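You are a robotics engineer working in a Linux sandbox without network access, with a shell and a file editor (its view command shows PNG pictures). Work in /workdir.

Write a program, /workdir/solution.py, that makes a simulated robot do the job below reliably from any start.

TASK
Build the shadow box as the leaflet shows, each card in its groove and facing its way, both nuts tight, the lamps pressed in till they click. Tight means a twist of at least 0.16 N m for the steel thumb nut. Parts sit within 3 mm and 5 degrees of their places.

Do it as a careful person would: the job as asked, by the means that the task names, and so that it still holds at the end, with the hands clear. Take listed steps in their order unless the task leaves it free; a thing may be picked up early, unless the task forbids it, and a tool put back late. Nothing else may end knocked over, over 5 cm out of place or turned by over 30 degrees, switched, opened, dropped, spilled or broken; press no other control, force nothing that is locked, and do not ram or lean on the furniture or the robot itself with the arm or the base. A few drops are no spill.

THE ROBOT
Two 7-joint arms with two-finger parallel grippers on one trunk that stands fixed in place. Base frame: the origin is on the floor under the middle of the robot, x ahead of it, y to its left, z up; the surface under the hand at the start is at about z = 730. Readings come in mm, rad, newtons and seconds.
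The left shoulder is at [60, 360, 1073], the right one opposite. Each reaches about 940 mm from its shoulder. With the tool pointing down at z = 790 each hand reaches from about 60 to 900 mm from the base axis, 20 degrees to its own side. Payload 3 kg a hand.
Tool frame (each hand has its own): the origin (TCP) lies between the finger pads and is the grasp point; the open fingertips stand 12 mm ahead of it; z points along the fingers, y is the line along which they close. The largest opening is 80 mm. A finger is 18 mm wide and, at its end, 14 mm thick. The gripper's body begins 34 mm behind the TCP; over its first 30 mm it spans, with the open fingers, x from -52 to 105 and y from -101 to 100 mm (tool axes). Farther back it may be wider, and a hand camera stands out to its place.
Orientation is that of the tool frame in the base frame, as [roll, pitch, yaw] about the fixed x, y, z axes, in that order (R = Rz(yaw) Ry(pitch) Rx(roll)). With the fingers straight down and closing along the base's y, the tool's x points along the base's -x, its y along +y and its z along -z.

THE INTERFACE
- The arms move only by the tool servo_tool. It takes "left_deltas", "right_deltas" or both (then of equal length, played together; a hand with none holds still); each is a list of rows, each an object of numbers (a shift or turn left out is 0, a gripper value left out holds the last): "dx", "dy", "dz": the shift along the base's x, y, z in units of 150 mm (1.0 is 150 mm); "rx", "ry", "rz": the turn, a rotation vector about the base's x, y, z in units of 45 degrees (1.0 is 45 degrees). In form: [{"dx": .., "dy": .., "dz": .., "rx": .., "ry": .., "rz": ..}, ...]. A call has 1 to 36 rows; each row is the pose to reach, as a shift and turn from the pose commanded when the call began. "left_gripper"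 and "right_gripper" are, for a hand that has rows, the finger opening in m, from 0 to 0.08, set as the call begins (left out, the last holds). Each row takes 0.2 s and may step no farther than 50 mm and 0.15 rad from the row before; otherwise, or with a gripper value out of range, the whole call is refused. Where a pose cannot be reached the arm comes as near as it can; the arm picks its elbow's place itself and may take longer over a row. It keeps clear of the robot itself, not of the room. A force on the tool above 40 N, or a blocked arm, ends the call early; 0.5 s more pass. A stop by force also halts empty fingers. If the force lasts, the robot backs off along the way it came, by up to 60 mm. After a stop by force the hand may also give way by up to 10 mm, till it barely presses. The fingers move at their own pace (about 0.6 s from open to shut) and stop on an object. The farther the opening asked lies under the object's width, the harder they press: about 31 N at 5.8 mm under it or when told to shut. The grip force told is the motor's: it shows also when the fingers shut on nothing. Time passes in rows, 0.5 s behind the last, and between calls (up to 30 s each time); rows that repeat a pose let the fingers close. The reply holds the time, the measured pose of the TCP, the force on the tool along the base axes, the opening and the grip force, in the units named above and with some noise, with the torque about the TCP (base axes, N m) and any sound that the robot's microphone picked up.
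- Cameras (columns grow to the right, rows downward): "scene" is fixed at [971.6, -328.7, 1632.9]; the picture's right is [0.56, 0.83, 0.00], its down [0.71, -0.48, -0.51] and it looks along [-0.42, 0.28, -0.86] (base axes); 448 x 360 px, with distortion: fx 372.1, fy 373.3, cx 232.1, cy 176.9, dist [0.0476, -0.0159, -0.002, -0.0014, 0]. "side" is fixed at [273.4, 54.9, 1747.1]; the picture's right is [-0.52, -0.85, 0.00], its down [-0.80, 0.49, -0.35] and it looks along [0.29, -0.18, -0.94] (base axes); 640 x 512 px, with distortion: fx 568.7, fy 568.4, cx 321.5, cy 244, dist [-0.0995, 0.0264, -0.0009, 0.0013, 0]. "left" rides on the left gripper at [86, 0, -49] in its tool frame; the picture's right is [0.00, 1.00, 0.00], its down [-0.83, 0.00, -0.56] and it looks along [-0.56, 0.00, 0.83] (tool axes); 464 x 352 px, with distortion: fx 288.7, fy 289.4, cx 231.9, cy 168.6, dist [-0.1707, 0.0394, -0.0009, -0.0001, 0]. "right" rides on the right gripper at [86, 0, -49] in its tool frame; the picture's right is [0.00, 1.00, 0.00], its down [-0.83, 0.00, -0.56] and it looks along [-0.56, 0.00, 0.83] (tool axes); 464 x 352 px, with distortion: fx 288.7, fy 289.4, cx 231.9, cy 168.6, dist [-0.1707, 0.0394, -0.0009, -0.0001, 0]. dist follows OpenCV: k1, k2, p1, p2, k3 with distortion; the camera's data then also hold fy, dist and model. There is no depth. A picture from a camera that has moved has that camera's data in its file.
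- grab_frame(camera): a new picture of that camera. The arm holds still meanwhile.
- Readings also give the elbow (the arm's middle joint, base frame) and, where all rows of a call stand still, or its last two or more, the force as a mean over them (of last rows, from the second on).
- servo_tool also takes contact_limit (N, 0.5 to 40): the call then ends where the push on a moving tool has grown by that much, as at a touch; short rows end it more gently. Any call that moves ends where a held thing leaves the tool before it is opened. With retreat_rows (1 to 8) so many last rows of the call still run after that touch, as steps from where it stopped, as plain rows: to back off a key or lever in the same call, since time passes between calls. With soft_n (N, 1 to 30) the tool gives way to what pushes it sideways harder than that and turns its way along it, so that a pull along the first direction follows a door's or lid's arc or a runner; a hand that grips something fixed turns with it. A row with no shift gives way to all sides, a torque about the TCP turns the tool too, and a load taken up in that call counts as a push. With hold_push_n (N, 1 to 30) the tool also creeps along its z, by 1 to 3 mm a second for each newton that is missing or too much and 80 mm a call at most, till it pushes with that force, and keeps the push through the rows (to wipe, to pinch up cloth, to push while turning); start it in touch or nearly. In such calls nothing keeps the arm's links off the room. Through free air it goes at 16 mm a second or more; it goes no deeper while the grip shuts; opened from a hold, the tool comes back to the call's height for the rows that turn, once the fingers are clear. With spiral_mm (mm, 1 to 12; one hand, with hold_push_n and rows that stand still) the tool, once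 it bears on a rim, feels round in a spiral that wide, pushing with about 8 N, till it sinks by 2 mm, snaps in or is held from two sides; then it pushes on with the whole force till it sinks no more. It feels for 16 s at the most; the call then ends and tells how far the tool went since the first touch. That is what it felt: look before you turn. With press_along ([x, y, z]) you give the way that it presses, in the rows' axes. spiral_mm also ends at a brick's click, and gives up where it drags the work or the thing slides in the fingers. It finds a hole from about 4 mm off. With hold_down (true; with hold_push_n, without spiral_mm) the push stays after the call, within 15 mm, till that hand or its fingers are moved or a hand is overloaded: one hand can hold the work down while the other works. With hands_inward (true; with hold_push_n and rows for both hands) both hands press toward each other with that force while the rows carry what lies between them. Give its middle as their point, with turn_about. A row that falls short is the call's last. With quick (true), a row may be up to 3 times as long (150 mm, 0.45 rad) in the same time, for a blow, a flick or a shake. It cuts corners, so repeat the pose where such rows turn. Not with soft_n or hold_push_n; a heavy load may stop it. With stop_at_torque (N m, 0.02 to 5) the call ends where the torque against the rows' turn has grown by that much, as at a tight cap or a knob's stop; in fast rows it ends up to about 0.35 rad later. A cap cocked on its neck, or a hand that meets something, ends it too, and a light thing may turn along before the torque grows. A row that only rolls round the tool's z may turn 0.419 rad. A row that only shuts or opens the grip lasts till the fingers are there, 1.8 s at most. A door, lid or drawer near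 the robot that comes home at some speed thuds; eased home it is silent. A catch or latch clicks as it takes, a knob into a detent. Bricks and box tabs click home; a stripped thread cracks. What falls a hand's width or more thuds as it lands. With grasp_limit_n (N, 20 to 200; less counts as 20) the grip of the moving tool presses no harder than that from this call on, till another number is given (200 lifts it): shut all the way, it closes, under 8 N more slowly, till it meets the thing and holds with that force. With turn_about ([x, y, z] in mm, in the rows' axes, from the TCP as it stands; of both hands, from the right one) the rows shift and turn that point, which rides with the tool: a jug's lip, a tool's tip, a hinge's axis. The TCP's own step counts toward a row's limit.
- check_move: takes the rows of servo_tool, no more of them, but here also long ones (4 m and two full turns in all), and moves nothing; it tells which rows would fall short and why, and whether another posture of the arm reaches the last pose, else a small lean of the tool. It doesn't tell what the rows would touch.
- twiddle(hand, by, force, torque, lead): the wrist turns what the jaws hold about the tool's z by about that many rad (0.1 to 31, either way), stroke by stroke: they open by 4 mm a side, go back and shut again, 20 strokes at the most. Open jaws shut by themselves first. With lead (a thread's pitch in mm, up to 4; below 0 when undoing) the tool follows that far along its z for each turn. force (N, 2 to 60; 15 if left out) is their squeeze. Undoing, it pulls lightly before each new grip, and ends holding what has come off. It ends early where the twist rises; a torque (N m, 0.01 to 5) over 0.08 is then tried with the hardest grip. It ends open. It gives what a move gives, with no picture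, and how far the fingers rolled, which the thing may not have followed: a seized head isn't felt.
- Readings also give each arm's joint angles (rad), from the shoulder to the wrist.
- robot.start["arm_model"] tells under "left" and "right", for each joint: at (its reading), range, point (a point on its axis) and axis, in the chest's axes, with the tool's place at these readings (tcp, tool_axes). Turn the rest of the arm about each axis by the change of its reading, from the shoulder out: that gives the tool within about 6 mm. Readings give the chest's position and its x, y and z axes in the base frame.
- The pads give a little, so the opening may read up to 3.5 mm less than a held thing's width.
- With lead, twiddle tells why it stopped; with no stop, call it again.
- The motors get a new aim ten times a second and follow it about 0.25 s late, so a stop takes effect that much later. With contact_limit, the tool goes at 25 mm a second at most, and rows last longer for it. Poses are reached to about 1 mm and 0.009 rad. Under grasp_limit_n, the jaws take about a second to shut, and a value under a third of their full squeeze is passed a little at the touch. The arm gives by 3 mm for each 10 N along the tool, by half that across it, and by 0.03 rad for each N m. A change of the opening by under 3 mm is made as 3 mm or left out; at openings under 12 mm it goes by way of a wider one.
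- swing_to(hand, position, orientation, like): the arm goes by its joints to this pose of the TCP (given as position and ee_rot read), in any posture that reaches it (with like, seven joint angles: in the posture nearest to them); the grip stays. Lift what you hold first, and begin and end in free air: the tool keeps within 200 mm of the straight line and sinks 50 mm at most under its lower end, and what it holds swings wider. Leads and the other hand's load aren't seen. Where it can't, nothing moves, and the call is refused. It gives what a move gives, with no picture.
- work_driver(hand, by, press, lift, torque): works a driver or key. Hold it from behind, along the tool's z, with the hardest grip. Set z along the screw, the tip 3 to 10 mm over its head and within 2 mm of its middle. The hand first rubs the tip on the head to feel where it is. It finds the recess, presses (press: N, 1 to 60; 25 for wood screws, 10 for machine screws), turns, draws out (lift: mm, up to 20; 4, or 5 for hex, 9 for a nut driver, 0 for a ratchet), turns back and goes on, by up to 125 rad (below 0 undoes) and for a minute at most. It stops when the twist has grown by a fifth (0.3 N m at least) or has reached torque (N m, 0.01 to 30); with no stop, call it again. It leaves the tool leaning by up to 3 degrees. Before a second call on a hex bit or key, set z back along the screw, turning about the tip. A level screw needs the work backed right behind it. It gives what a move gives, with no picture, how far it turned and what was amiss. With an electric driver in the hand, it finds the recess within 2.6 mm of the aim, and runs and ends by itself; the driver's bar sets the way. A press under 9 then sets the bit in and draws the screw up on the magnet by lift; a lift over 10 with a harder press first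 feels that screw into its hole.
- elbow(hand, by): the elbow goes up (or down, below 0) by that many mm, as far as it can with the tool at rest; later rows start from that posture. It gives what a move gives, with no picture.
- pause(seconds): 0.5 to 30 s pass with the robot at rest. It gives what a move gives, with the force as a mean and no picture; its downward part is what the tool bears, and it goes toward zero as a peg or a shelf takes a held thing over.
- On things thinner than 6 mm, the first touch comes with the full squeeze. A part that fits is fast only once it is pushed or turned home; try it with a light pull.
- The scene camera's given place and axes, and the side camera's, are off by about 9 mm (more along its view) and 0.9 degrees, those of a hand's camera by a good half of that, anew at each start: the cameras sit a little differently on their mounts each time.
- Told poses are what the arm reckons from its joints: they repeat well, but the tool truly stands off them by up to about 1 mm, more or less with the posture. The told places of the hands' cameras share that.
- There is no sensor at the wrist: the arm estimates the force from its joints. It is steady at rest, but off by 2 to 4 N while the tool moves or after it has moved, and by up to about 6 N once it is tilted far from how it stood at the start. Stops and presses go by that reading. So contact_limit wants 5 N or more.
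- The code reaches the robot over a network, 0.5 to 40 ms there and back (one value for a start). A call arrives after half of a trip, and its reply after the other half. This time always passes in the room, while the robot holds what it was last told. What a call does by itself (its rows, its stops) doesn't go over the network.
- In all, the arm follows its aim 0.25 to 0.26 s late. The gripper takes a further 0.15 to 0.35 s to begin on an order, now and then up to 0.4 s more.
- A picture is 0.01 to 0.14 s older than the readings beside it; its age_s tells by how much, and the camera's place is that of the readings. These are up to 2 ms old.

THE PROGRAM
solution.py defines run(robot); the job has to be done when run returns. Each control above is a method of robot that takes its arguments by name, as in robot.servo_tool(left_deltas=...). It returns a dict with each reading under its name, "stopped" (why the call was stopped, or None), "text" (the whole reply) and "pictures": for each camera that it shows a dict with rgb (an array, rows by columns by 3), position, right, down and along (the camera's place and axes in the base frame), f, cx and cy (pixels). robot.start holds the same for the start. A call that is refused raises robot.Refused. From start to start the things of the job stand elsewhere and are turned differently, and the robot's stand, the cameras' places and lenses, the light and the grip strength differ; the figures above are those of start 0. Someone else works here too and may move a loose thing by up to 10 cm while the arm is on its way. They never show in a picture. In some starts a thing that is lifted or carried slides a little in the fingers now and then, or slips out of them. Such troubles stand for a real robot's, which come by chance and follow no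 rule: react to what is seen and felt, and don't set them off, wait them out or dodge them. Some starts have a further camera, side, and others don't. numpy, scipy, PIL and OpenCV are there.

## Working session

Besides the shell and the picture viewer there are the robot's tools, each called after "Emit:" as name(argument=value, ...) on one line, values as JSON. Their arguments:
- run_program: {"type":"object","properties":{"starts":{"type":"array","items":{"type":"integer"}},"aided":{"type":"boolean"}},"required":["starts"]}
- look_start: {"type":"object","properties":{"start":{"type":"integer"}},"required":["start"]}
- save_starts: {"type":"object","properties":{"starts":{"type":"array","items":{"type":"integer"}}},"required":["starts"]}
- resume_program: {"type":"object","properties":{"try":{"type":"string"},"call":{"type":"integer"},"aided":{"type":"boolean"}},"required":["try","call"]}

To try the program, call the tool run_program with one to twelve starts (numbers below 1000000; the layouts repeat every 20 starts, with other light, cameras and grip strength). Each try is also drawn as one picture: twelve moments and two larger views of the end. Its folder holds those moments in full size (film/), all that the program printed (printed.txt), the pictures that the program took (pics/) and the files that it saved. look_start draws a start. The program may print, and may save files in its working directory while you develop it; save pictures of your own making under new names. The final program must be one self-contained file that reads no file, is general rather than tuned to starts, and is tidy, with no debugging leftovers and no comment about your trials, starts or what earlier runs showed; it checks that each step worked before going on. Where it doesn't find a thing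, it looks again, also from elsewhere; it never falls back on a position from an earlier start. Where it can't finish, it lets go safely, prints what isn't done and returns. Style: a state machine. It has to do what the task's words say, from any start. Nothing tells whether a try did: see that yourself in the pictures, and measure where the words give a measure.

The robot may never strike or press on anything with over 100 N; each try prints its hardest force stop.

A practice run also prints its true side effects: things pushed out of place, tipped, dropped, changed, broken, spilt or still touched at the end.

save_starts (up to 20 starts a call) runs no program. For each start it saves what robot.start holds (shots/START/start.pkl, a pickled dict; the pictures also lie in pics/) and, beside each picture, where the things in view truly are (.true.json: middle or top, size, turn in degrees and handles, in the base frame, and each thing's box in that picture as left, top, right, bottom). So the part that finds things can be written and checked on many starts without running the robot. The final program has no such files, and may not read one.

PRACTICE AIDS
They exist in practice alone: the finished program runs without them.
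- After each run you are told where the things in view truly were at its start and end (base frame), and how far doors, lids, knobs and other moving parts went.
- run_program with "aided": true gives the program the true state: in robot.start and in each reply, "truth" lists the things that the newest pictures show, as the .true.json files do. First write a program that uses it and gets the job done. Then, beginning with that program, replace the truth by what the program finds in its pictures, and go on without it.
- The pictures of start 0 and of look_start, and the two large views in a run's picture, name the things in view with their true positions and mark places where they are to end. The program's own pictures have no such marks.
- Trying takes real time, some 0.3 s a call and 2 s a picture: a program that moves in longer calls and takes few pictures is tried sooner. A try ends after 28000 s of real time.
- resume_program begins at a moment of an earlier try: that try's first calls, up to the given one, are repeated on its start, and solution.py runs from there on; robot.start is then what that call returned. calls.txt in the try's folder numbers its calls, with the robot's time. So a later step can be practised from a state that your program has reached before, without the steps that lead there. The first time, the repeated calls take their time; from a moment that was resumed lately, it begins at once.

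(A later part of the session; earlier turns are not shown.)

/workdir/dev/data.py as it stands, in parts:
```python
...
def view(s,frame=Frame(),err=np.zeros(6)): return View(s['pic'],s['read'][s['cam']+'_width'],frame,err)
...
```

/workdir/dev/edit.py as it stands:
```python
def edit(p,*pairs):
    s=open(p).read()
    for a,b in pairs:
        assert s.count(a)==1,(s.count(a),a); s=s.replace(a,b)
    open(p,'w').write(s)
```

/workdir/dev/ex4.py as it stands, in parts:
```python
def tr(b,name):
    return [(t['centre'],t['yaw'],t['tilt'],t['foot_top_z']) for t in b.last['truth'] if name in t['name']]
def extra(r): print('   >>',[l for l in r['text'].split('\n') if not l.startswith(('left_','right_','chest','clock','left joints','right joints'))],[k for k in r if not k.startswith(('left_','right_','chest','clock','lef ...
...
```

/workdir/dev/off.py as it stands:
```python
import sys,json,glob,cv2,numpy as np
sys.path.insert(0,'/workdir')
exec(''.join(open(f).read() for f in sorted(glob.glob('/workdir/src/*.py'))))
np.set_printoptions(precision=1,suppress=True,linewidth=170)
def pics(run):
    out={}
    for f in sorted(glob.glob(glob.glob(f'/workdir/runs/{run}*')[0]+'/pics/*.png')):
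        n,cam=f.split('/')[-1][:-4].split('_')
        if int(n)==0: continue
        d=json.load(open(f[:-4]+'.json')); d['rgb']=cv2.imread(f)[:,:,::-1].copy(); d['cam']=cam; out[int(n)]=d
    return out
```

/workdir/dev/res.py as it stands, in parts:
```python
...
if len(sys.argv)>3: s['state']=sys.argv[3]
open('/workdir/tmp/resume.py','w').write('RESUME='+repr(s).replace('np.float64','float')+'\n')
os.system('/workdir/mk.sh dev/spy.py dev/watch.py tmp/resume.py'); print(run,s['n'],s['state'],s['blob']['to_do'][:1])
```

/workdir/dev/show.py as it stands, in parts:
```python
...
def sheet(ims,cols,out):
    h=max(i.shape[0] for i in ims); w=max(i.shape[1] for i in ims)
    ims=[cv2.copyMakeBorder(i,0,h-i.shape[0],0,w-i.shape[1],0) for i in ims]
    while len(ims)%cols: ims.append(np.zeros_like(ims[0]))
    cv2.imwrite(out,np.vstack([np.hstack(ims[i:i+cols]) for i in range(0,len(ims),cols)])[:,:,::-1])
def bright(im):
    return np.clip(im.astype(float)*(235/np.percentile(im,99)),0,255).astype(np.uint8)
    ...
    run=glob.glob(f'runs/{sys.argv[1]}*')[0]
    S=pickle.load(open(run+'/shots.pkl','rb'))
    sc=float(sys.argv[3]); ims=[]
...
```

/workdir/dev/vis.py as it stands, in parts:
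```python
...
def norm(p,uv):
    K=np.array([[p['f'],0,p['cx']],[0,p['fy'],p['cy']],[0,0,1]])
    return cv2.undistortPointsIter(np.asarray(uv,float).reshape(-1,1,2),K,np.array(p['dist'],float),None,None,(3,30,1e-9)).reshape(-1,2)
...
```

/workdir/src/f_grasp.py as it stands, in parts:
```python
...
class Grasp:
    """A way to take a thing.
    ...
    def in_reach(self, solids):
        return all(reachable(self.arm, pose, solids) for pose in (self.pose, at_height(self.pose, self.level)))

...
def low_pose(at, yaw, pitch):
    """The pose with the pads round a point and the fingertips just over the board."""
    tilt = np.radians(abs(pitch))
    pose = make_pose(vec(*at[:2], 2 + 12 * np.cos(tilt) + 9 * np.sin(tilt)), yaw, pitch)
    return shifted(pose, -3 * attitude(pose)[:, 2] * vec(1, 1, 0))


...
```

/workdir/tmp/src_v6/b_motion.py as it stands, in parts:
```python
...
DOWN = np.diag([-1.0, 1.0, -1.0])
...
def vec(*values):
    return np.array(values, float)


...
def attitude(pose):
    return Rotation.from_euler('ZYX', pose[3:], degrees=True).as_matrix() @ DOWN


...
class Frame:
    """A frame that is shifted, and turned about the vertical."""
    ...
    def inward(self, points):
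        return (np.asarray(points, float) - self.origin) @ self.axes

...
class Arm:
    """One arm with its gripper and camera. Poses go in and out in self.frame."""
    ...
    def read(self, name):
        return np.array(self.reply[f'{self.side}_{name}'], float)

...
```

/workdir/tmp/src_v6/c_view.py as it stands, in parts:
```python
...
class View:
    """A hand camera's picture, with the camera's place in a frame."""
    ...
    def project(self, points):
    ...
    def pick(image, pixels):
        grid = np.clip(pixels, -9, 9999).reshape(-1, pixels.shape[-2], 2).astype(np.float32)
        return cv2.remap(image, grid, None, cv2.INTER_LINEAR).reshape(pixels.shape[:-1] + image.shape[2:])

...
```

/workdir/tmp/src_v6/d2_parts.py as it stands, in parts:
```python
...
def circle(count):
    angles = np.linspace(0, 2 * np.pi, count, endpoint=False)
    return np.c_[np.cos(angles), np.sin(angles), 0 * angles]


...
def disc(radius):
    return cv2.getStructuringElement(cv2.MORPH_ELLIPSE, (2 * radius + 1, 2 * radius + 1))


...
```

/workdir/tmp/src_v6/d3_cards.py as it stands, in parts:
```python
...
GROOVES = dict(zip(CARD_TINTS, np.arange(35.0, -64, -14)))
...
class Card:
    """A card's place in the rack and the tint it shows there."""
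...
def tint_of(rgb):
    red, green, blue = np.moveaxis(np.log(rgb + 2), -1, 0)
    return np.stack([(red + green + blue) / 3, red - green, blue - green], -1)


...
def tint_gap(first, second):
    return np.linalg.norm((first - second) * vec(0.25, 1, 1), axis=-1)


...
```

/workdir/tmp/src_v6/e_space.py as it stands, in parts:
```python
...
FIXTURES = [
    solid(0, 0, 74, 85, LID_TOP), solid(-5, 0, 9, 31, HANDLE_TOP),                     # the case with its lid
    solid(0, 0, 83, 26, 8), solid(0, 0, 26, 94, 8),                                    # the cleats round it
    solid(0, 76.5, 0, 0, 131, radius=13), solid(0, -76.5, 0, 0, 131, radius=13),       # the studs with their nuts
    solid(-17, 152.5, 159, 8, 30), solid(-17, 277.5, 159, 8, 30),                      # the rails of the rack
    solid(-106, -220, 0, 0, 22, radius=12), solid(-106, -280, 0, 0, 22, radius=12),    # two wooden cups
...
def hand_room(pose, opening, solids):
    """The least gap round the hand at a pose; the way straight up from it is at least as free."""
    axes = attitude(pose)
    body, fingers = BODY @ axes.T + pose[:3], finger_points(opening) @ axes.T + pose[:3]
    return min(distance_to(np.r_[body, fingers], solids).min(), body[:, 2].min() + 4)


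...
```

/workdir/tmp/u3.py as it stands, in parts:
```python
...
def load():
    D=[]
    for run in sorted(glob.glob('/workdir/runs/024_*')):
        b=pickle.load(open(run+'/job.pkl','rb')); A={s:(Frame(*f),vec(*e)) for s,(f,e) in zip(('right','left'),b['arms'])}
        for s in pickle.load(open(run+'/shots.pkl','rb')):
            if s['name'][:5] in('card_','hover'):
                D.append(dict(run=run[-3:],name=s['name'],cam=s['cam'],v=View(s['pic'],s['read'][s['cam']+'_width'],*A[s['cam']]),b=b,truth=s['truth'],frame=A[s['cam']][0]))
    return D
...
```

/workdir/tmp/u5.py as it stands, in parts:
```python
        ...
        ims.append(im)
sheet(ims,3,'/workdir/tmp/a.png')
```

```bash
cd /workdir; cat > tmp/v11.py <<'E'
exec(open('/workdir/dev/off.py').read())
import pickle
class R: pass
r=R(); r.start=pickle.load(open('/workdir/shots/0/start.pkl','rb'))
at=vec(60,-215,0)
print('room by yaw at sorting place for pitch 50, 46, -28,-32')
for yaw in range(-180,180,10):
    print(yaw,[round(hand_room(low_pose(at,yaw,p),33,FIXTURES),1) for p in (50,46,-28,-32)],end=' ')
    o=''
    for c in [(638,-55),(488,-55),(438,-5),(538,45),(438,95),(488,-105),(588,95)]:
        arm=Arm(r,'right'); arm.frame=Frame(*c,739,0)
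        o+=' '+''.join('x' if Grasp(arm,low_pose(at,yaw,p),25,33).in_reach(FIXTURES) else '.' for p in (50,46,-32))
    print(o)
E
time python3 tmp/v11.py | sed 's/np.float64//g'
```

```text
room by yaw at sorting place for pitch 50, 46, -28,-32
-180 [(9.1), (14.0), (-2.0), (-6.8)]  ..x ..x xxx xxx xxx ..x xxx
-170 [(9.1), (10.4), (-2.3), (-5.1)]  ..x ..x ..x ..x xxx ..x ..x
-160 [(6.7), (7.4), (0.7), (-4.0)]  ..x ..x ..x ..x ..x ..x ..x
-150 [(6.7), (7.4), (6.1), (2.3)]  ..x ..x ..x ..x ..x ..x ..x
-140 [(9.1), (10.8), (5.9), (1.7)]  ... ..x ..x ..x ..x ..x ..x
-130 [(9.1), (13.7), (6.4), (-0.1)]  ... ... ..x ..x ..x xx. ..x
-120 [(9.1), (14.0), (6.4), (-0.1)]  xx. xx. ... ... ..x xx. ...
-110 [(9.1), (14.0), (4.8), (1.1)]  xx. xx. xx. xx. ... xx. xx.
-100 [(9.1), (14.0), (3.2), (2.7)]  xx. xx. xx. xx. xx. xx. xx.
-90 [(9.1), (14.0), (3.5), (3.0)]  xx. xx. xx. xx. xx. xx. xx.
-80 [(9.1), (14.0), (3.2), (2.7)]  xx. xx. xx. xx. xx. xx. xx.
-70 [(9.1), (11.6), (6.7), (6.2)]  xx. xx. xx. xx. xx. xx. xx.
-60 [(9.1), (12.6), (10.9), (8.8)]  xx. xx. xx. xx. xx. xx. xx.
-50 [(8.0), (12.6), (6.4), (-0.1)]  xx. xx. xx. xx. xx. xx. xx.
-40 [(6.2), (10.6), (5.9), (-0.1)]  xx. xx. xx. xx. xx. xx. xx.
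-30 [(-1.9), (6.9), (6.1), (1.7)]  .x. xx. xx. xx. xx. xx. xx.
-20 [(1.7), (7.4), (7.4), (6.8)]  ... xx. xx. xx. xx. xx. xx.
-10 [(0.5), (6.7), (13.8), (11.3)]  ..x xx. xx. xx. xx. xx. .x.
0 [(-14.1), (-7.1), (17.0), (12.7)]  ... xx. xx. xx. xx. xx. ...
10 [(-23.3), (-7.5), (12.5), (12.2)]  ..x xx. xx. xxx xx. xx. ..x
20 [(-16.5), (-1.1), (12.5), (10.7)]  ..x xx. xx. xxx xx. xx. ..x
30 [(-4.8), (2.7), (13.3), (12.5)]  ..x xxx xx. xxx xx. xxx ..x
40 [(-8.0), (-8.7), (18.6), (12.7)]  ..x xxx xxx xxx xx. xxx ..x
50 [(-10.6), (-11.1), (14.8), (12.7)]  ..x .xx .xx .xx xxx ..x ..x
60 [(-24.4), (-20.1), (4.0), (3.5)]  ..x ..x .xx ..x .xx ..x ..x
70 [(-27.0), (-17.6), (1.2), (-3.8)]  ..x ..x ..x ..x ..x ..x ..x
80 [(-20.0), (-14.5), (-1.4), (-7.3)]  ..x ..x ..x ..x ..x ..x ..x
90 [(-16.9), (-14.0), (-1.4), (-7.0)]  ..x ..x ..x ..x ..x ..x ..x
100 [(-19.4), (-12.4), (-1.4), (-7.3)]  ..x .xx .xx ..x .xx .xx ..x
110 [(-19.4), (-8.9), (1.2), (-3.8)]  ..x .xx xxx ..x .xx xxx ..x
120 [(-19.9), (-17.1), (4.0), (3.5)]  xxx xxx xxx xxx xxx xxx xxx
130 [(-27.0), (-20.8), (14.8), (12.7)]  xxx xxx xxx xxx xxx xxx xxx
140 [(-26.7), (-17.6), (18.6), (12.7)]  xxx xxx xxx xxx xxx xxx xxx
150 [(-16.2), (-13.4), (13.3), (12.5)]  xxx xxx xxx xxx xxx xxx xxx
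160 [(-3.6), (-0.4), (12.5), (10.7)]  xxx xxx xxx xxx xxx xxx xxx
170 [(9.1), (10.0), (10.8), (10.8)]  xxx xxx xxx xxx xxx ..x xxx
real	0m2.424s
user	0m2.543s
sys	0m0.070s
```

```bash
cd /workdir; cat dev/show.py | head -30; cat > tmp/dd.py <<'E'
exec(open('/workdir/dev/off.py').read())
import pickle,re,ast
sys.path.insert(0,'/workdir/dev'); from show import sheet,bright
def drops(pattern='033_*'):
    out=[]
    for run in sorted(glob.glob('/workdir/runs/'+pattern)):
        S=pickle.load(open(run+'/shots.pkl','rb')); J=pickle.load(open(run+'/job.pkl','rb'))
        for tag in dict.fromkeys(s['name'] for s in S if s['name'].startswith('drop_')):
            ss=[s for s in S if s['name']==tag]; k=int(ss[0]['cam']=='left'); F=Frame(*J['arms'][k][0]); e=vec(*J['arms'][k][1])
            name=[n for n in GROOVES if n.replace(' ','')==tag[5:]][0]
            t=[t for s in ss for t in s['truth'] if name.split()[0] in t['name'] and t['size'][1]==2][-1]
            c=Card(J['cards'][name][0],vec(*J['cards'][name][1]))
            out.append(dict(run=run[-3:],name=name,card=c,J=J,views=[View(s['pic'],80,F,e) for s in ss],at=F.inward(t['centre']),yaw=t['yaw']-F.yaw,tilt=t['tilt'],z=np.array(t['foot_top_z'])-F.origin[2]))
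    return out
E
cat > tmp/v12.py <<'E'
exec(open('/workdir/tmp/dd.py').read())
D=drops()
for i,d in enumerate(D): print(i,d['run'],d['name'],len(d['views']),d['at'],round(d['yaw']),d['tilt'],d['z'])
ims=[]
for i in map(int,sys.argv[1:]):
    d=D[i]; V=sorted(d['views'],key=lambda v:np.linalg.norm((v.position-d['at'])[:2]))[:4]
    for v in V:
        im=bright(v.rgb.astype(np.uint8)).copy(); cv2.putText(im,f"{i} {d['name']}",(4,14),0,0.5,(255,255,0),1); ims.append(im)
sheet(ims,4,'/workdir/tmp/a.png')
E
python3 tmp/v12.py 1 3 5 8
```

```text
import sys,pickle,cv2,numpy as np,re
# show.py run regex scale cols [rot]
def sheet(ims,cols,out):
    h=max(i.shape[0] for i in ims); w=max(i.shape[1] for i in ims)
    ims=[cv2.copyMakeBorder(i,0,h-i.shape[0],0,w-i.shape[1],0) for i in ims]
    while len(ims)%cols: ims.append(np.zeros_like(ims[0]))
    cv2.imwrite(out,np.vstack([np.hstack(ims[i:i+cols]) for i in range(0,len(ims),cols)])[:,:,::-1])
def bright(im):
    return np.clip(im.astype(float)*(235/np.percentile(im,99)),0,255).astype(np.uint8)
if __name__=='__main__':
    import glob
    run=glob.glob(f'runs/{sys.argv[1]}*')[0]
    S=pickle.load(open(run+'/shots.pkl','rb'))
    sc=float(sys.argv[3]); ims=[]
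    for k,s in enumerate(S):
        if re.fullmatch(sys.argv[2],s['name']):
            im=bright(s['pic']['rgb'])
            if len(sys.argv)>5: im=im[::-1,::-1]
            im=cv2.resize(im,None,fx=sc,fy=sc,interpolation=cv2.INTER_CUBIC)
            cv2.putText(im,f"{k}:{s['name']}",(4,14),0,0.5,(255,255,0),1); ims.append(im)
    sheet(ims,int(sys.argv[4]),'tmp/a.png'); print(len(ims))
0 101 pane 9 [ 10.6 217.6  35.4] -179 87 [ 0.4 69.4]
1 101 blue card 9 [ 77.5 157.5  79.4] -90 14 [ 30.4 128.4]
2 102 pane 9 [   1.1   42.7 -738.4] -144 90 [-739.4 -737.4]
3 102 blue card 9 [ 80.5 192.5  68.6] -96 27 [ -1.4 137.6]
4 103 green card 9 [  4.1 246.7  83.1] 113 124 [  1.1 166.1]
5 103 red card 9 [-118.9  209.6   66.1] -87 25 [  0.1 131.1]
6 104 green card 9 [-59.8   0.8  35.2] -90 90 [10.2 60.2]
7 104 red card 9 [-107.5  157.9   80.2] -89 6 [ 30.2 130.2]
8 106 green card 9 [-11.8  11.4 127.1] -88 40 [ 46.1 209.1]
9 106 red card 9 [-95.   67.1  59.1] -177 90 [  0.1 119.1]
10 107 grey card 9 [ -6.3   4.3 125. ] -90 38 [ 44. 207.]
11 107 teal card 9 [-12.3 150.3  79. ] -97 15 [ 30. 128.]
12 108 grey card 9 [-46.1 216.7  74.1] 43 110 [  0.1 149.1]
13 109 red card 9 [-50.    8.6 128. ] -94 45 [ 45. 211.]
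14 109 white card 9 [-34.1 156.6  69. ] -63 39 [ 25. 114.]
15 110 gold card 9 [ 22.    0.3 127.8] -90 33 [ 48.8 206.8]
16 112 grey card 9 [ -5.3   4.1 130.3] -89 32 [ 52.3 208.3]
17 112 teal card 9 [-10.7 179.1  72.3] -56 35 [ 16.3 128.3]
18 114 teal card 9 [-18.2 242.7  63.5] 80 147 [ -0.5 126.5]
19 114 green card 9 [ 40.8 185.7  71.5] -110 33 [ -1.5 144.5]
20 119 red card 9 [-45.9   5.2 125.4] -96 40 [ 44.4 206.4]
21 119 white card 9 [-50.9 151.2  79.4] -98 14 [ 28.4 129.4]
```

View /workdir/tmp/a.png

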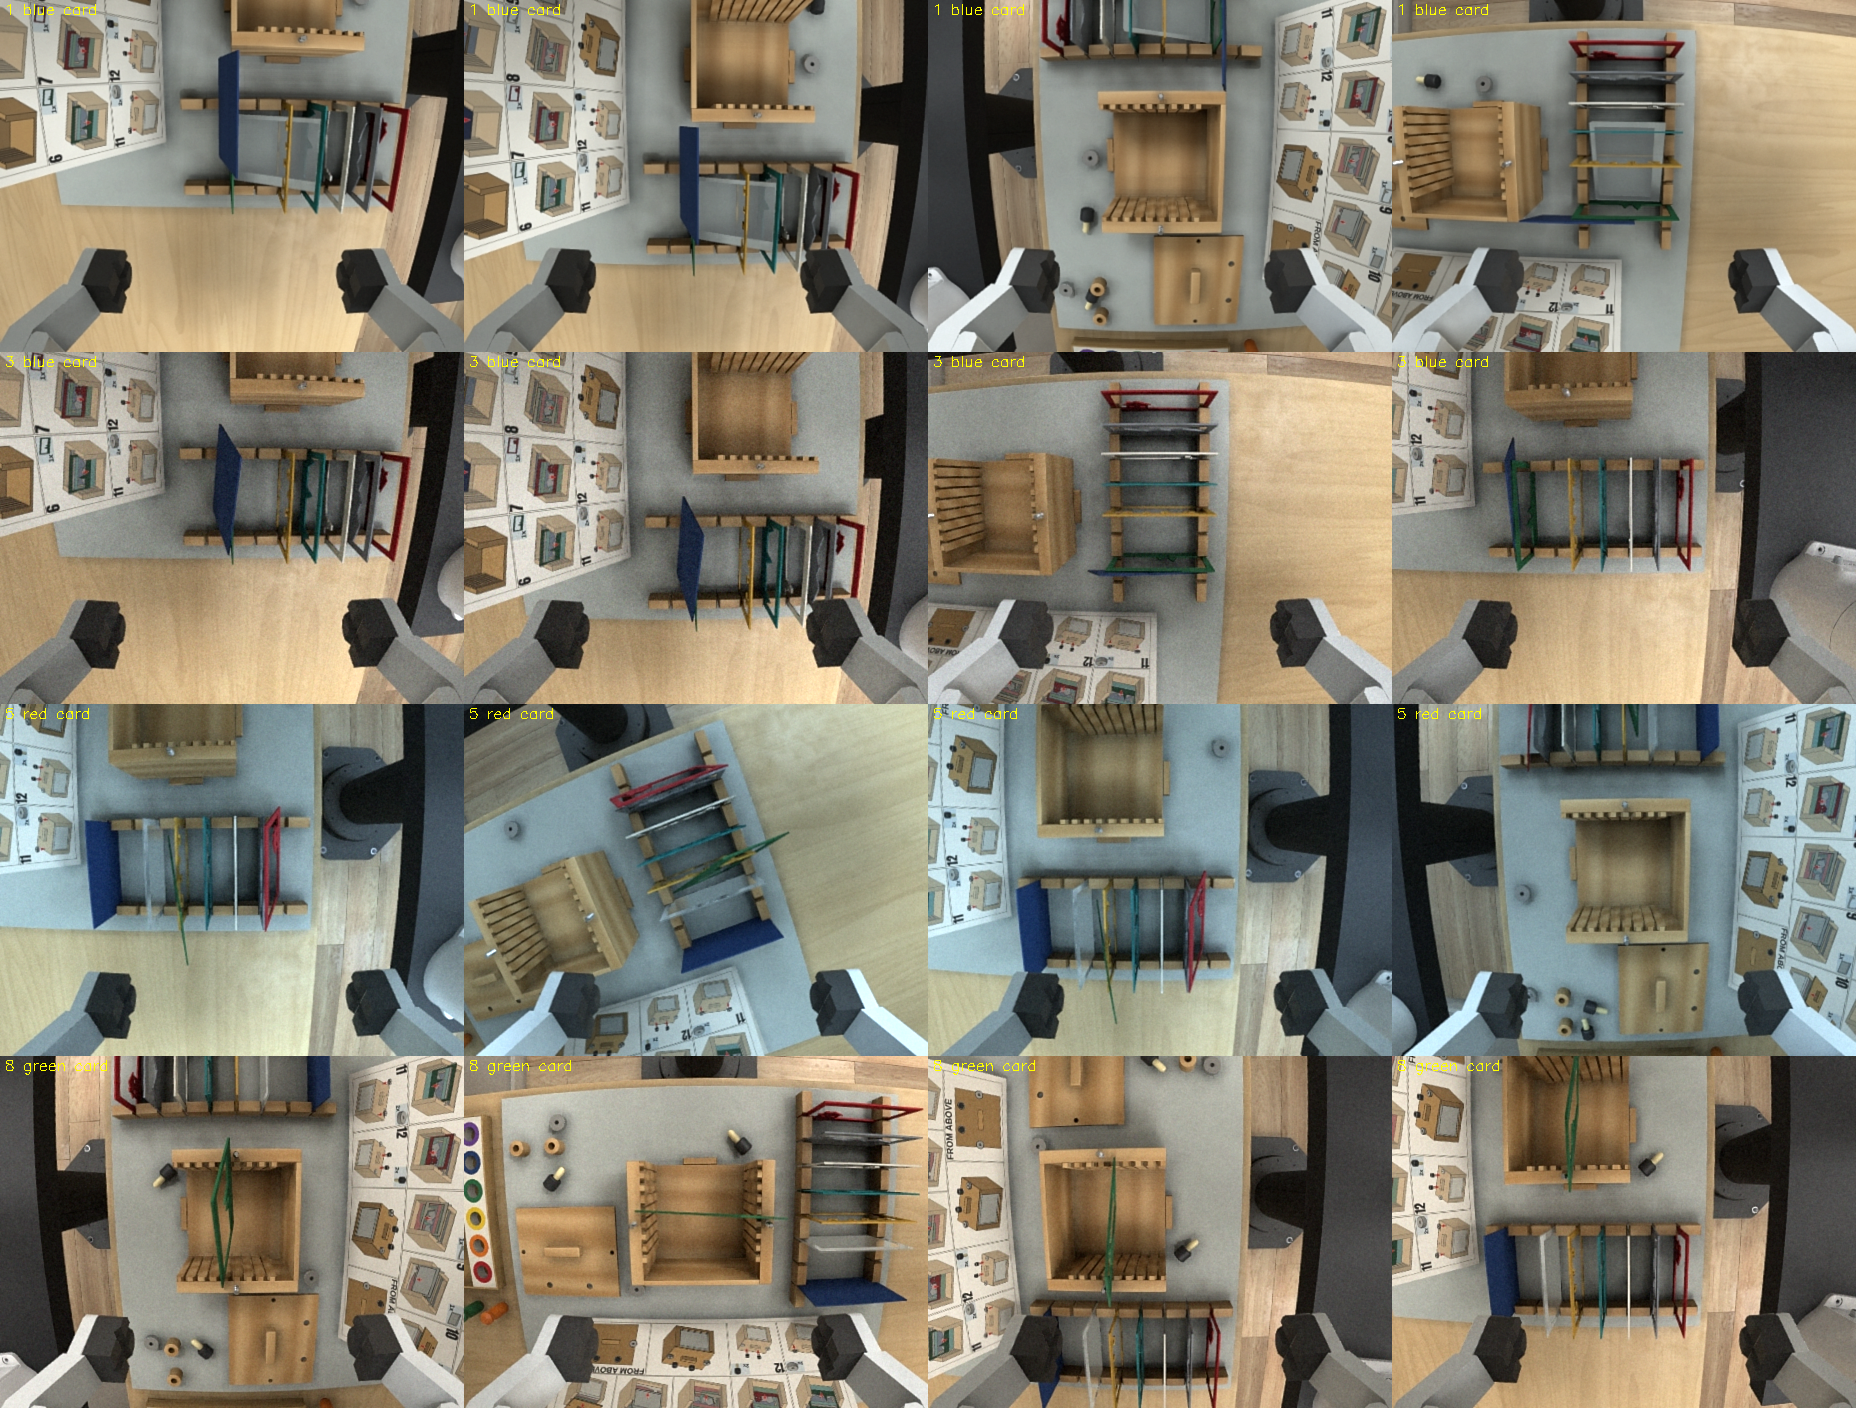

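```bash
cd /workdir; cat > tmp/fall.py <<'E'
# Points of a card in the axes of a hand that holds the middle of its top bar: on its bars, and just outside them.
def card_points(grow):
    x, top = 63.5 + grow, -1 - grow * 1.3
    return np.array([(u, 0, top) for u in np.linspace(-63, 63, 14)] + [(s * x, 0, v) for s in (1, -1) for v in np.linspace(8, 72, 7)])
BARS, FLANKS = card_points(0), card_points(9)

def card_map(view, tint, standing):
    depth = (tint[1:] ** 2).sum()
    tints = tint_of(cv2.GaussianBlur(view.rgb, (0, 0), 0.8))
    around = tint_of(cv2.medianBlur(view.rgb.astype(np.uint8), 31).astype(np.float32))
    alike = np.exp(-(tint_gap(tints, tint) / (0.3 + depth / 4)) ** 4)
    free = view.free.copy()
    for x, y, z in standing:
        frame = vec(x, y, z) + np.array([(0, -63.5, -88), (0, -63.5, 0), (0, 63.5, 0), (0, 63.5, -88)])
        line = np.concatenate([np.linspace(a, b, 6) for a, b in zip(frame, frame[1:])])
        cv2.polylines(free, [np.round(view.project(line)).astype(np.int32)], False, 0, 9)
    return (alike * np.tanh((np.linalg.norm(tints - around, axis=-1) / 0.25) ** 2 + 4 * depth) * free).astype(np.float32)

def placed(points, poses):
    axes = Rotation.from_euler('ZYX', poses[:, 3:], degrees=True).as_matrix() @ DOWN
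    return poses[:, None, :3] + np.einsum('nij,kj->nki', axes, points)

def find_fallen(views, tint, standing, debug=False):
    maps = [card_map(view, tint, standing) for view in views]
    low, cell = vec(-200, -120, 0), 4.0
    grid = low + cell * np.moveaxis(np.indices((90, 115, 56)), 0, -1)
    wide = [cv2.GaussianBlur(cv2.dilate(m, disc(3)), (0, 0), 2) for m in maps]
    pix = [view.project(grid) for view in views]
    seen = sum(View.pick(view.free, p) for view, p in zip(views, pix))
    space = np.exp(sum(np.log(View.pick(m, p) + 0.1) * View.pick(view.free, p) for m, view, p in zip(wide, views, pix)) / np.maximum(seen, 1e-3)) * (seen > 2)
    tops = (space * (grid[..., 2] > 70))
    tops = np.argwhere((tops == ndimage.maximum_filter(tops, 2)) & (tops > 0))
    tops = tops[np.argsort(-space[tuple(tops.T)])[:600]]
    turns = np.array(list(itertools.product(range(50, 131, 8), range(-48, 49, 8), range(-40, 41, 10))), float)
    offs = np.round(placed(BARS, np.c_[np.zeros((len(turns), 3)), turns]) / cell).astype(int)
    pad = np.pad(space, 30).astype(np.float32); st = np.array(pad.strides) // 4
    score = pad.ravel()[((tops + 30) @ st)[:, None, None] + (offs @ st)[None]].mean(-1)
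    best = np.argsort(-score.max(1))[:60]
    poses = np.c_[low + cell * tops[best], turns[score[best].argmax(1)]]
    rng = np.random.default_rng(0)
    def fit(poses, images):
        bars, flanks = placed(BARS, poses), placed(FLANKS, poses)
        return sum((View.pick(m, view.project(bars)) - View.pick(m, view.project(flanks))).mean(1) for m, view in zip(images, views)) / len(views)
    for step, blur in ((6, 3), (4, 3), (4, 2), (3, 2), (2, 1.5), (2, 1), (1, 1), (1, 0.7), (0.5, 0.7)):
        images = [cv2.GaussianBlur(m, (0, 0), blur) for m in maps]
        tries = poses[:, None] + step * rng.normal(size=(len(poses), 80, 6)) * (np.arange(80) > 0)[:, None]
        sc = fit(tries.reshape(-1, 6), images).reshape(len(poses), -1)
        poses = tries[np.arange(len(poses)), sc.argmax(1)]
    k = sc.max(1).argmax()
    return poses[k], sc.max(), maps
E
cat > tmp/v13.py <<'E'
import os; os.environ['OMP_NUM_THREADS']='1'; os.environ['OPENBLAS_NUM_THREADS']='1'
exec(open('/workdir/tmp/dd.py').read()); exec(open('/workdir/tmp/fall.py').read())
import time
D=drops(); ims=[]
for i,d in enumerate(D):
    if len(sys.argv)>1 and str(i) not in sys.argv[1:]: continue
    gone=[e['name'] for e in D[:i+1] if e['run']==d['run']]
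    standing=[(v[0],215,93) for k,v in d['J']['cards'].items() if k not in gone]
    t=time.time(); p,s,M=find_fallen(d['views'],d['card'].tint,standing)
    c=placed(np.array([[0,0,42.]]),p[None])[0,0]; tilt=np.degrees(np.arccos(-attitude(p)[2,2]))
    print(i,d['name'],'true',d['at'],round(d['yaw']),d['tilt'],'| found',p,f'tilt {tilt:.0f} err {np.linalg.norm(c-d["at"]):.1f} score {s:.2f} {time.time()-t:.1f}s',flush=True)
    for k in np.argsort([np.linalg.norm((v.position-d['at'])[:2]) for v in d['views']])[1:3]:
        v=d['views'][k]; im=bright(v.rgb.astype(np.uint8)).copy()
        for q in v.project(placed(BARS,p[None])[0]): cv2.circle(im,tuple(np.round(q).astype(int).tolist()),1,(255,0,255),-1)
        ims+=[im,cv2.cvtColor((M[k]*255).astype(np.uint8),cv2.COLOR_GRAY2RGB)]
if len(sys.argv)>1: sheet(ims,4,'/workdir/tmp/a.png')
E
python3 tmp/v13.py
```

```text
0 pane true [ 10.6 217.6  35.4] -179 87 | found [-45.7 191.6  68.4  91.2 -11.1  28.9] tilt 31 err 79.2 score 0.28 2.1s
1 blue card true [ 77.5 157.5  79.4] -90 14 | found [ 84.5 156.7  76.5  90.5  -7.3  22.5] tilt 24 err 42.5 score 0.25 1.6s
2 pane true [   1.1   42.7 -738.4] -144 90 | found [172.6  -1.1  85.5  80.8  -3.6 -15.2] tilt 16 err 805.6 score 0.16 1.6s
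3 blue card true [ 80.5 192.5  68.6] -96 27 | found [ 82.8 197.9  60.6  89.6  12.3 -19.4] tilt 23 err 49.5 score 0.20 1.7s
4 green card true [  4.1 246.7  83.1] 113 124 | found [  0.4 211.5 109.1 113.  -50.9 -21.2] tilt 54 err 2.3 score 0.19 1.6s
5 red card true [-118.9  209.6   66.1] -87 25 | found [-118.   159.9   96.2  119.1   73.4  -12.8] tilt 74 err 86.2 score 0.17 1.7s
6 green card true [-59.8   0.8  35.2] -90 90 | found [-16.9  -3.2  46.   89.5 -10.2  65. ] tilt 65 err 8.2 score 0.51 1.7s
7 red card true [-107.5  157.9   80.2] -89 6 | found [-107.   125.9   81.1  114.4   70.9   33.3] tilt 74 err 72.8 score 0.19 1.6s
8 green card true [-11.8  11.4 127.1] -88 40 | found [-18.6 -14.4 160.2  92.1 -39.5  -9.2] tilt 40 err 1.8 score 0.39 1.6s
9 red card true [-95.   67.1  59.1] -177 90 | found [-66.2  82.3 111.3  92.9  -6.   35.9] tilt 36 err 25.7 score 0.45 1.7s
10 grey card true [ -6.3   4.3 125. ] -90 38 | found [ -5.6 -19.4 162.7  89.3 -39.4   1.9] tilt 39 err 6.0 score 0.35 1.5s
11 teal card true [-12.3 150.3  79. ] -97 15 | found [ -2.1 151.  123.3  82.6  -0.8  14.2] tilt 14 err 4.4 score 0.33 1.6s
12 grey card true [-46.1 216.7  74.1] 43 110 | found [ 66.2 207.6  78.4  57.1  58.8   3.5] tilt 59 err 99.8 score 0.28 1.7s
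13 red card true [-50.    8.6 128. ] -94 45 | found [-45.  -21.2 158.   85.5 -46.7   9.8] tilt 47 err 1.8 score 0.52 1.5s
14 white card true [-34.1 156.6  69. ] -63 39 | found [ -6.4 167.2 106.9 117.4  -5.5  39.8] tilt 40 err 6.4 score 0.47 1.7s
15 gold card true [ 22.    0.3 127.8] -90 33 | found [ 20.1 -20.6 171.   88.3 -29.1   1.8] tilt 29 err 7.1 score 0.29 1.7s
16 grey card true [ -5.3   4.1 130.3] -89 32 | found [ -2.1 -16.7 172.3  90.  -32.4   3.9] tilt 33 err 6.9 score 0.37 1.6s
17 teal card true [-10.7 179.1  72.3] -56 35 | found [  7.5 199.1 108.2 124.   11.5  34.4] tilt 36 err 3.2 score 0.64 1.8s
18 teal card true [-18.2 242.7  63.5] 80 147 | found [ -0.6 225.7 100.4  79.2 -18.6  26.3] tilt 32 err 2.6 score 0.50 2.0s
19 green card true [ 40.8 185.7  71.5] -110 33 | found [  0.3 223.8 102.7  79.3 -19.   27.1] tilt 33 err 78.4 score 0.37 1.8s
20 red card true [-45.9   5.2 125.4] -96 40 | found [-41.7 -20.9 158.6  83.4 -39.2   9.9] tilt 40 err 1.4 score 0.53 1.9s
21 white card true [-50.9 151.2  79.4] -98 14 | found [-38.6 149.7 130.3  80.9  -0.5  13.2] tilt 13 err 10.4 score 0.32 2.1s
```

```bash
cd /workdir; python3 tmp/v13.py 1 5 7 21
```

```text
1 blue card true [ 77.5 157.5  79.4] -90 14 | found [ 84.5 156.7  76.5  90.5  -7.3  22.5] tilt 24 err 42.5 score 0.25 1.9s
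5 red card true [-118.9  209.6   66.1] -87 25 | found [-118.   159.9   96.2  119.1   73.4  -12.8] tilt 74 err 86.2 score 0.17 1.8s
7 red card true [-107.5  157.9   80.2] -89 6 | found [-107.   125.9   81.1  114.4   70.9   33.3] tilt 74 err 72.8 score 0.19 1.9s
21 white card true [-50.9 151.2  79.4] -98 14 | found [-38.6 149.7 130.3  80.9  -0.5  13.2] tilt 13 err 10.4 score 0.32 2.1s
```

View /workdir/tmp/a.png

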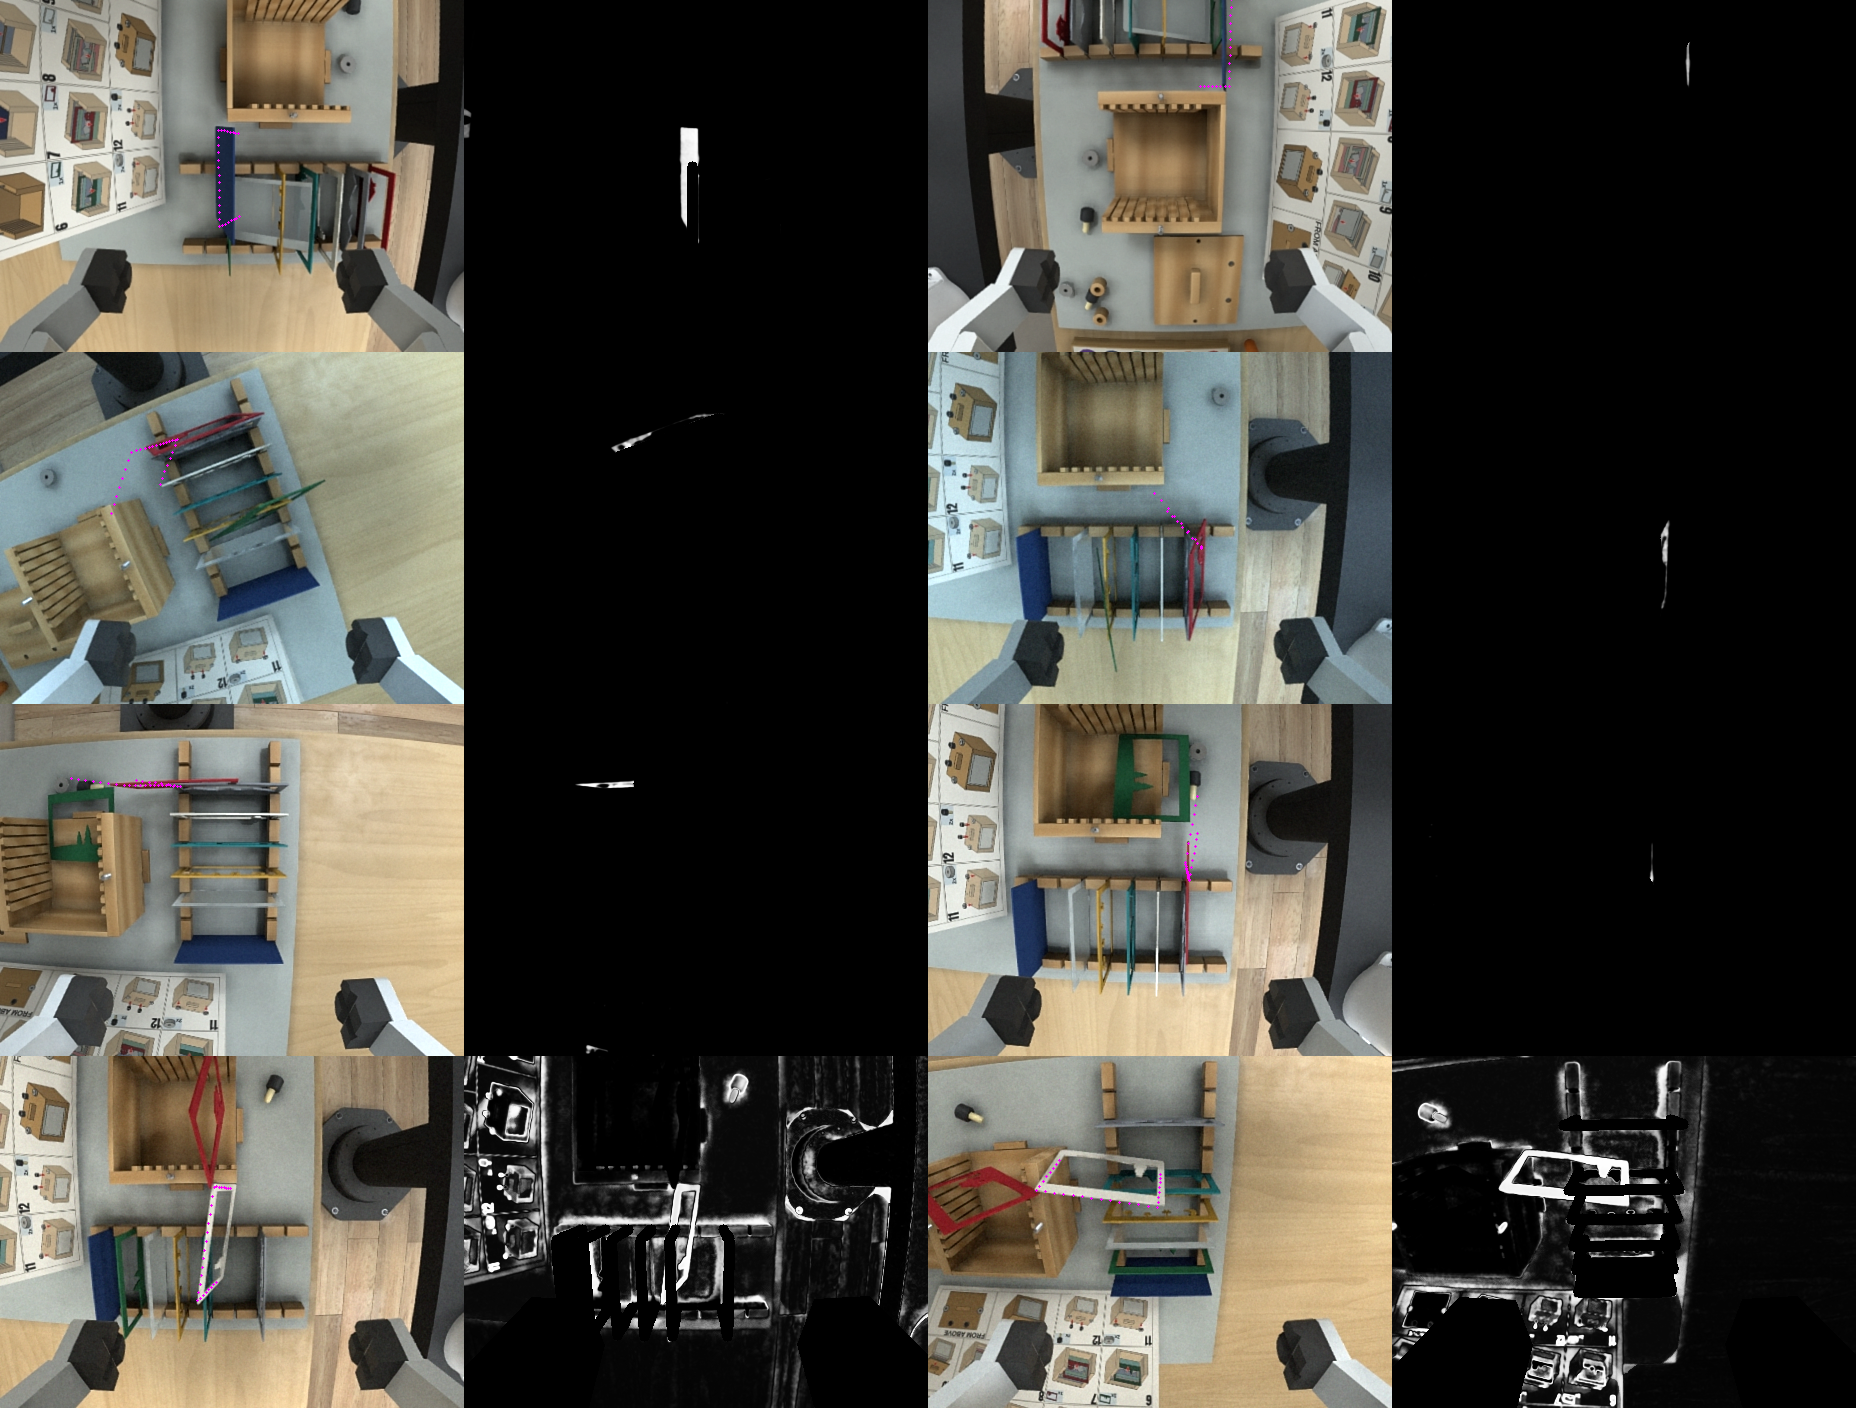

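```bash
cd /workdir; python3 - <<'E'
import sys; sys.path.insert(0,'dev')
from edit import edit
edit('tmp/fall.py',
('''    x, top = 63.5 + grow, -1 - grow * 1.3
    return np.array([(u, 0, top) for u in np.linspace(-63, 63, 14)] + [(s * x, 0, v) for s in (1, -1) for v in np.linspace(8, 72, 7)])
BARS, FLANKS = card_points(0), card_points(9)''','''    return np.array([(u, 0, 42 + s * (50 + grow)) for s, n in ((-1, 14), (1, 7)) for u in np.linspace(-62, 62, n)] + [(s * (68 + grow), 0, v) for s in (1, -1) for v in np.linspace(-2, 84, 7)])
BARS, FLANKS = card_points(-4), card_points(4)'''))
edit('tmp/v13.py',('''if k not in gone]''','''if k not in gone and tint_gap(vec(*v[1]),d['card'].tint)<0.6]'''))
E
python3 tmp/v13.py
```

```text
0 pane true [ 10.6 217.6  35.4] -179 87 | found [-44.3 191.9  80.6  89.3  -8.7 -42.4] tilt 43 err 37.1 score 0.22 2.1s
1 blue card true [ 77.5 157.5  79.4] -90 14 | found [ 68.3 159.2 120.1  89.8   0.2 -13.2] tilt 13 err 1.6 score 0.32 1.9s
2 pane true [   1.1   42.7 -738.4] -144 90 | found [-138.3  220.4   90.2   88.5   -8.3    6.4] tilt 10 err 821.2 score 0.13 1.9s
3 blue card true [ 80.5 192.5  68.6] -96 27 | found [ 71.  208.7 108.2  84.3  19.8 -16. ] tilt 25 err 2.2 score 0.27 1.9s
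4 green card true [  4.1 246.7  83.1] 113 124 | found [  0.4 212.9 108.  114.1 -52.7 -23.7] tilt 56 err 2.0 score 0.24 1.7s
5 red card true [-118.9  209.6   66.1] -87 25 | found [-106.7  223.   105.1   92.8   17.3   18.8] tilt 25 err 1.5 score 0.16 1.8s
6 green card true [-59.8   0.8  35.2] -90 90 | found [-98.8  -2.   50.3  91.7  -7.8 -71.4] tilt 72 err 2.0 score 0.50 1.8s
7 red card true [-107.5  157.9   80.2] -89 6 | found [-104.8  157.3  121.3   91.5   -0.     5.8] tilt 6 err 1.8 score 0.27 1.9s
8 green card true [-11.8  11.4 127.1] -88 40 | found [-18.5 -15.  161.5  92.1 -38.7  -8.3] tilt 39 err 2.5 score 0.33 1.7s
9 red card true [-95.   67.1  59.1] -177 90 | found [-66.   53.1 111.2  93.2   6.   39. ] tilt 39 err 27.3 score 0.36 1.8s
10 grey card true [ -6.3   4.3 125. ] -90 38 | found [ -5.4 -18.3 162.5  89.4 -37.5   1.8] tilt 38 err 5.1 score 0.29 1.8s
11 teal card true [-12.3 150.3  79. ] -97 15 | found [ -2.4 152.3 119.7  83.2   0.9  14.7] tilt 15 err 2.7 score 0.44 1.9s
12 grey card true [-46.1 216.7  74.1] 43 110 | found [ 62.7 200.1  86.6  64.6  52.3  48.8] tilt 66 err 74.5 score 0.26 1.9s
13 red card true [-50.    8.6 128. ] -94 45 | found [-44.9 -19.7 157.9  86.  -45.2   9.6] tilt 46 err 1.6 score 0.46 1.7s
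14 white card true [-34.1 156.6  69. ] -63 39 | found [ -8.2 167.6 102.7 116.9  -4.5  40.8] tilt 41 err 2.2 score 0.59 1.8s
15 gold card true [ 22.    0.3 127.8] -90 33 | found [ 19.7 -21.5 168.8  88.6 -30.4   2.3] tilt 30 err 6.0 score 0.23 1.9s
16 grey card true [ -5.3   4.1 130.3] -89 32 | found [ -2.  -15.2 170.   90.8 -31.6   3.2] tilt 32 err 4.8 score 0.30 1.6s
17 teal card true [-10.7 179.1  72.3] -56 35 | found [  6.  199.2 106.1 123.9  11.9  33. ] tilt 35 err 2.3 score 0.87 2.0s
18 teal card true [-18.2 242.7  63.5] 80 147 | found [ -0.4 226.4  99.6  79.7 -18.5  26.9] tilt 32 err 1.8 score 0.56 2.2s
19 green card true [ 40.8 185.7  71.5] -110 33 | found [  0.5 225.9  99.3  79.9 -17.8  28. ] tilt 33 err 80.1 score 0.44 1.7s
20 red card true [-45.9   5.2 125.4] -96 40 | found [-41.6 -19.9 158.   83.6 -39.1   9.6] tilt 40 err 1.8 score 0.47 1.8s
21 white card true [-50.9 151.2  79.4] -98 14 | found [-38.3 154.2 124.7  81.8   3.   16. ] tilt 16 err 5.6 score 0.36 2.0s
```

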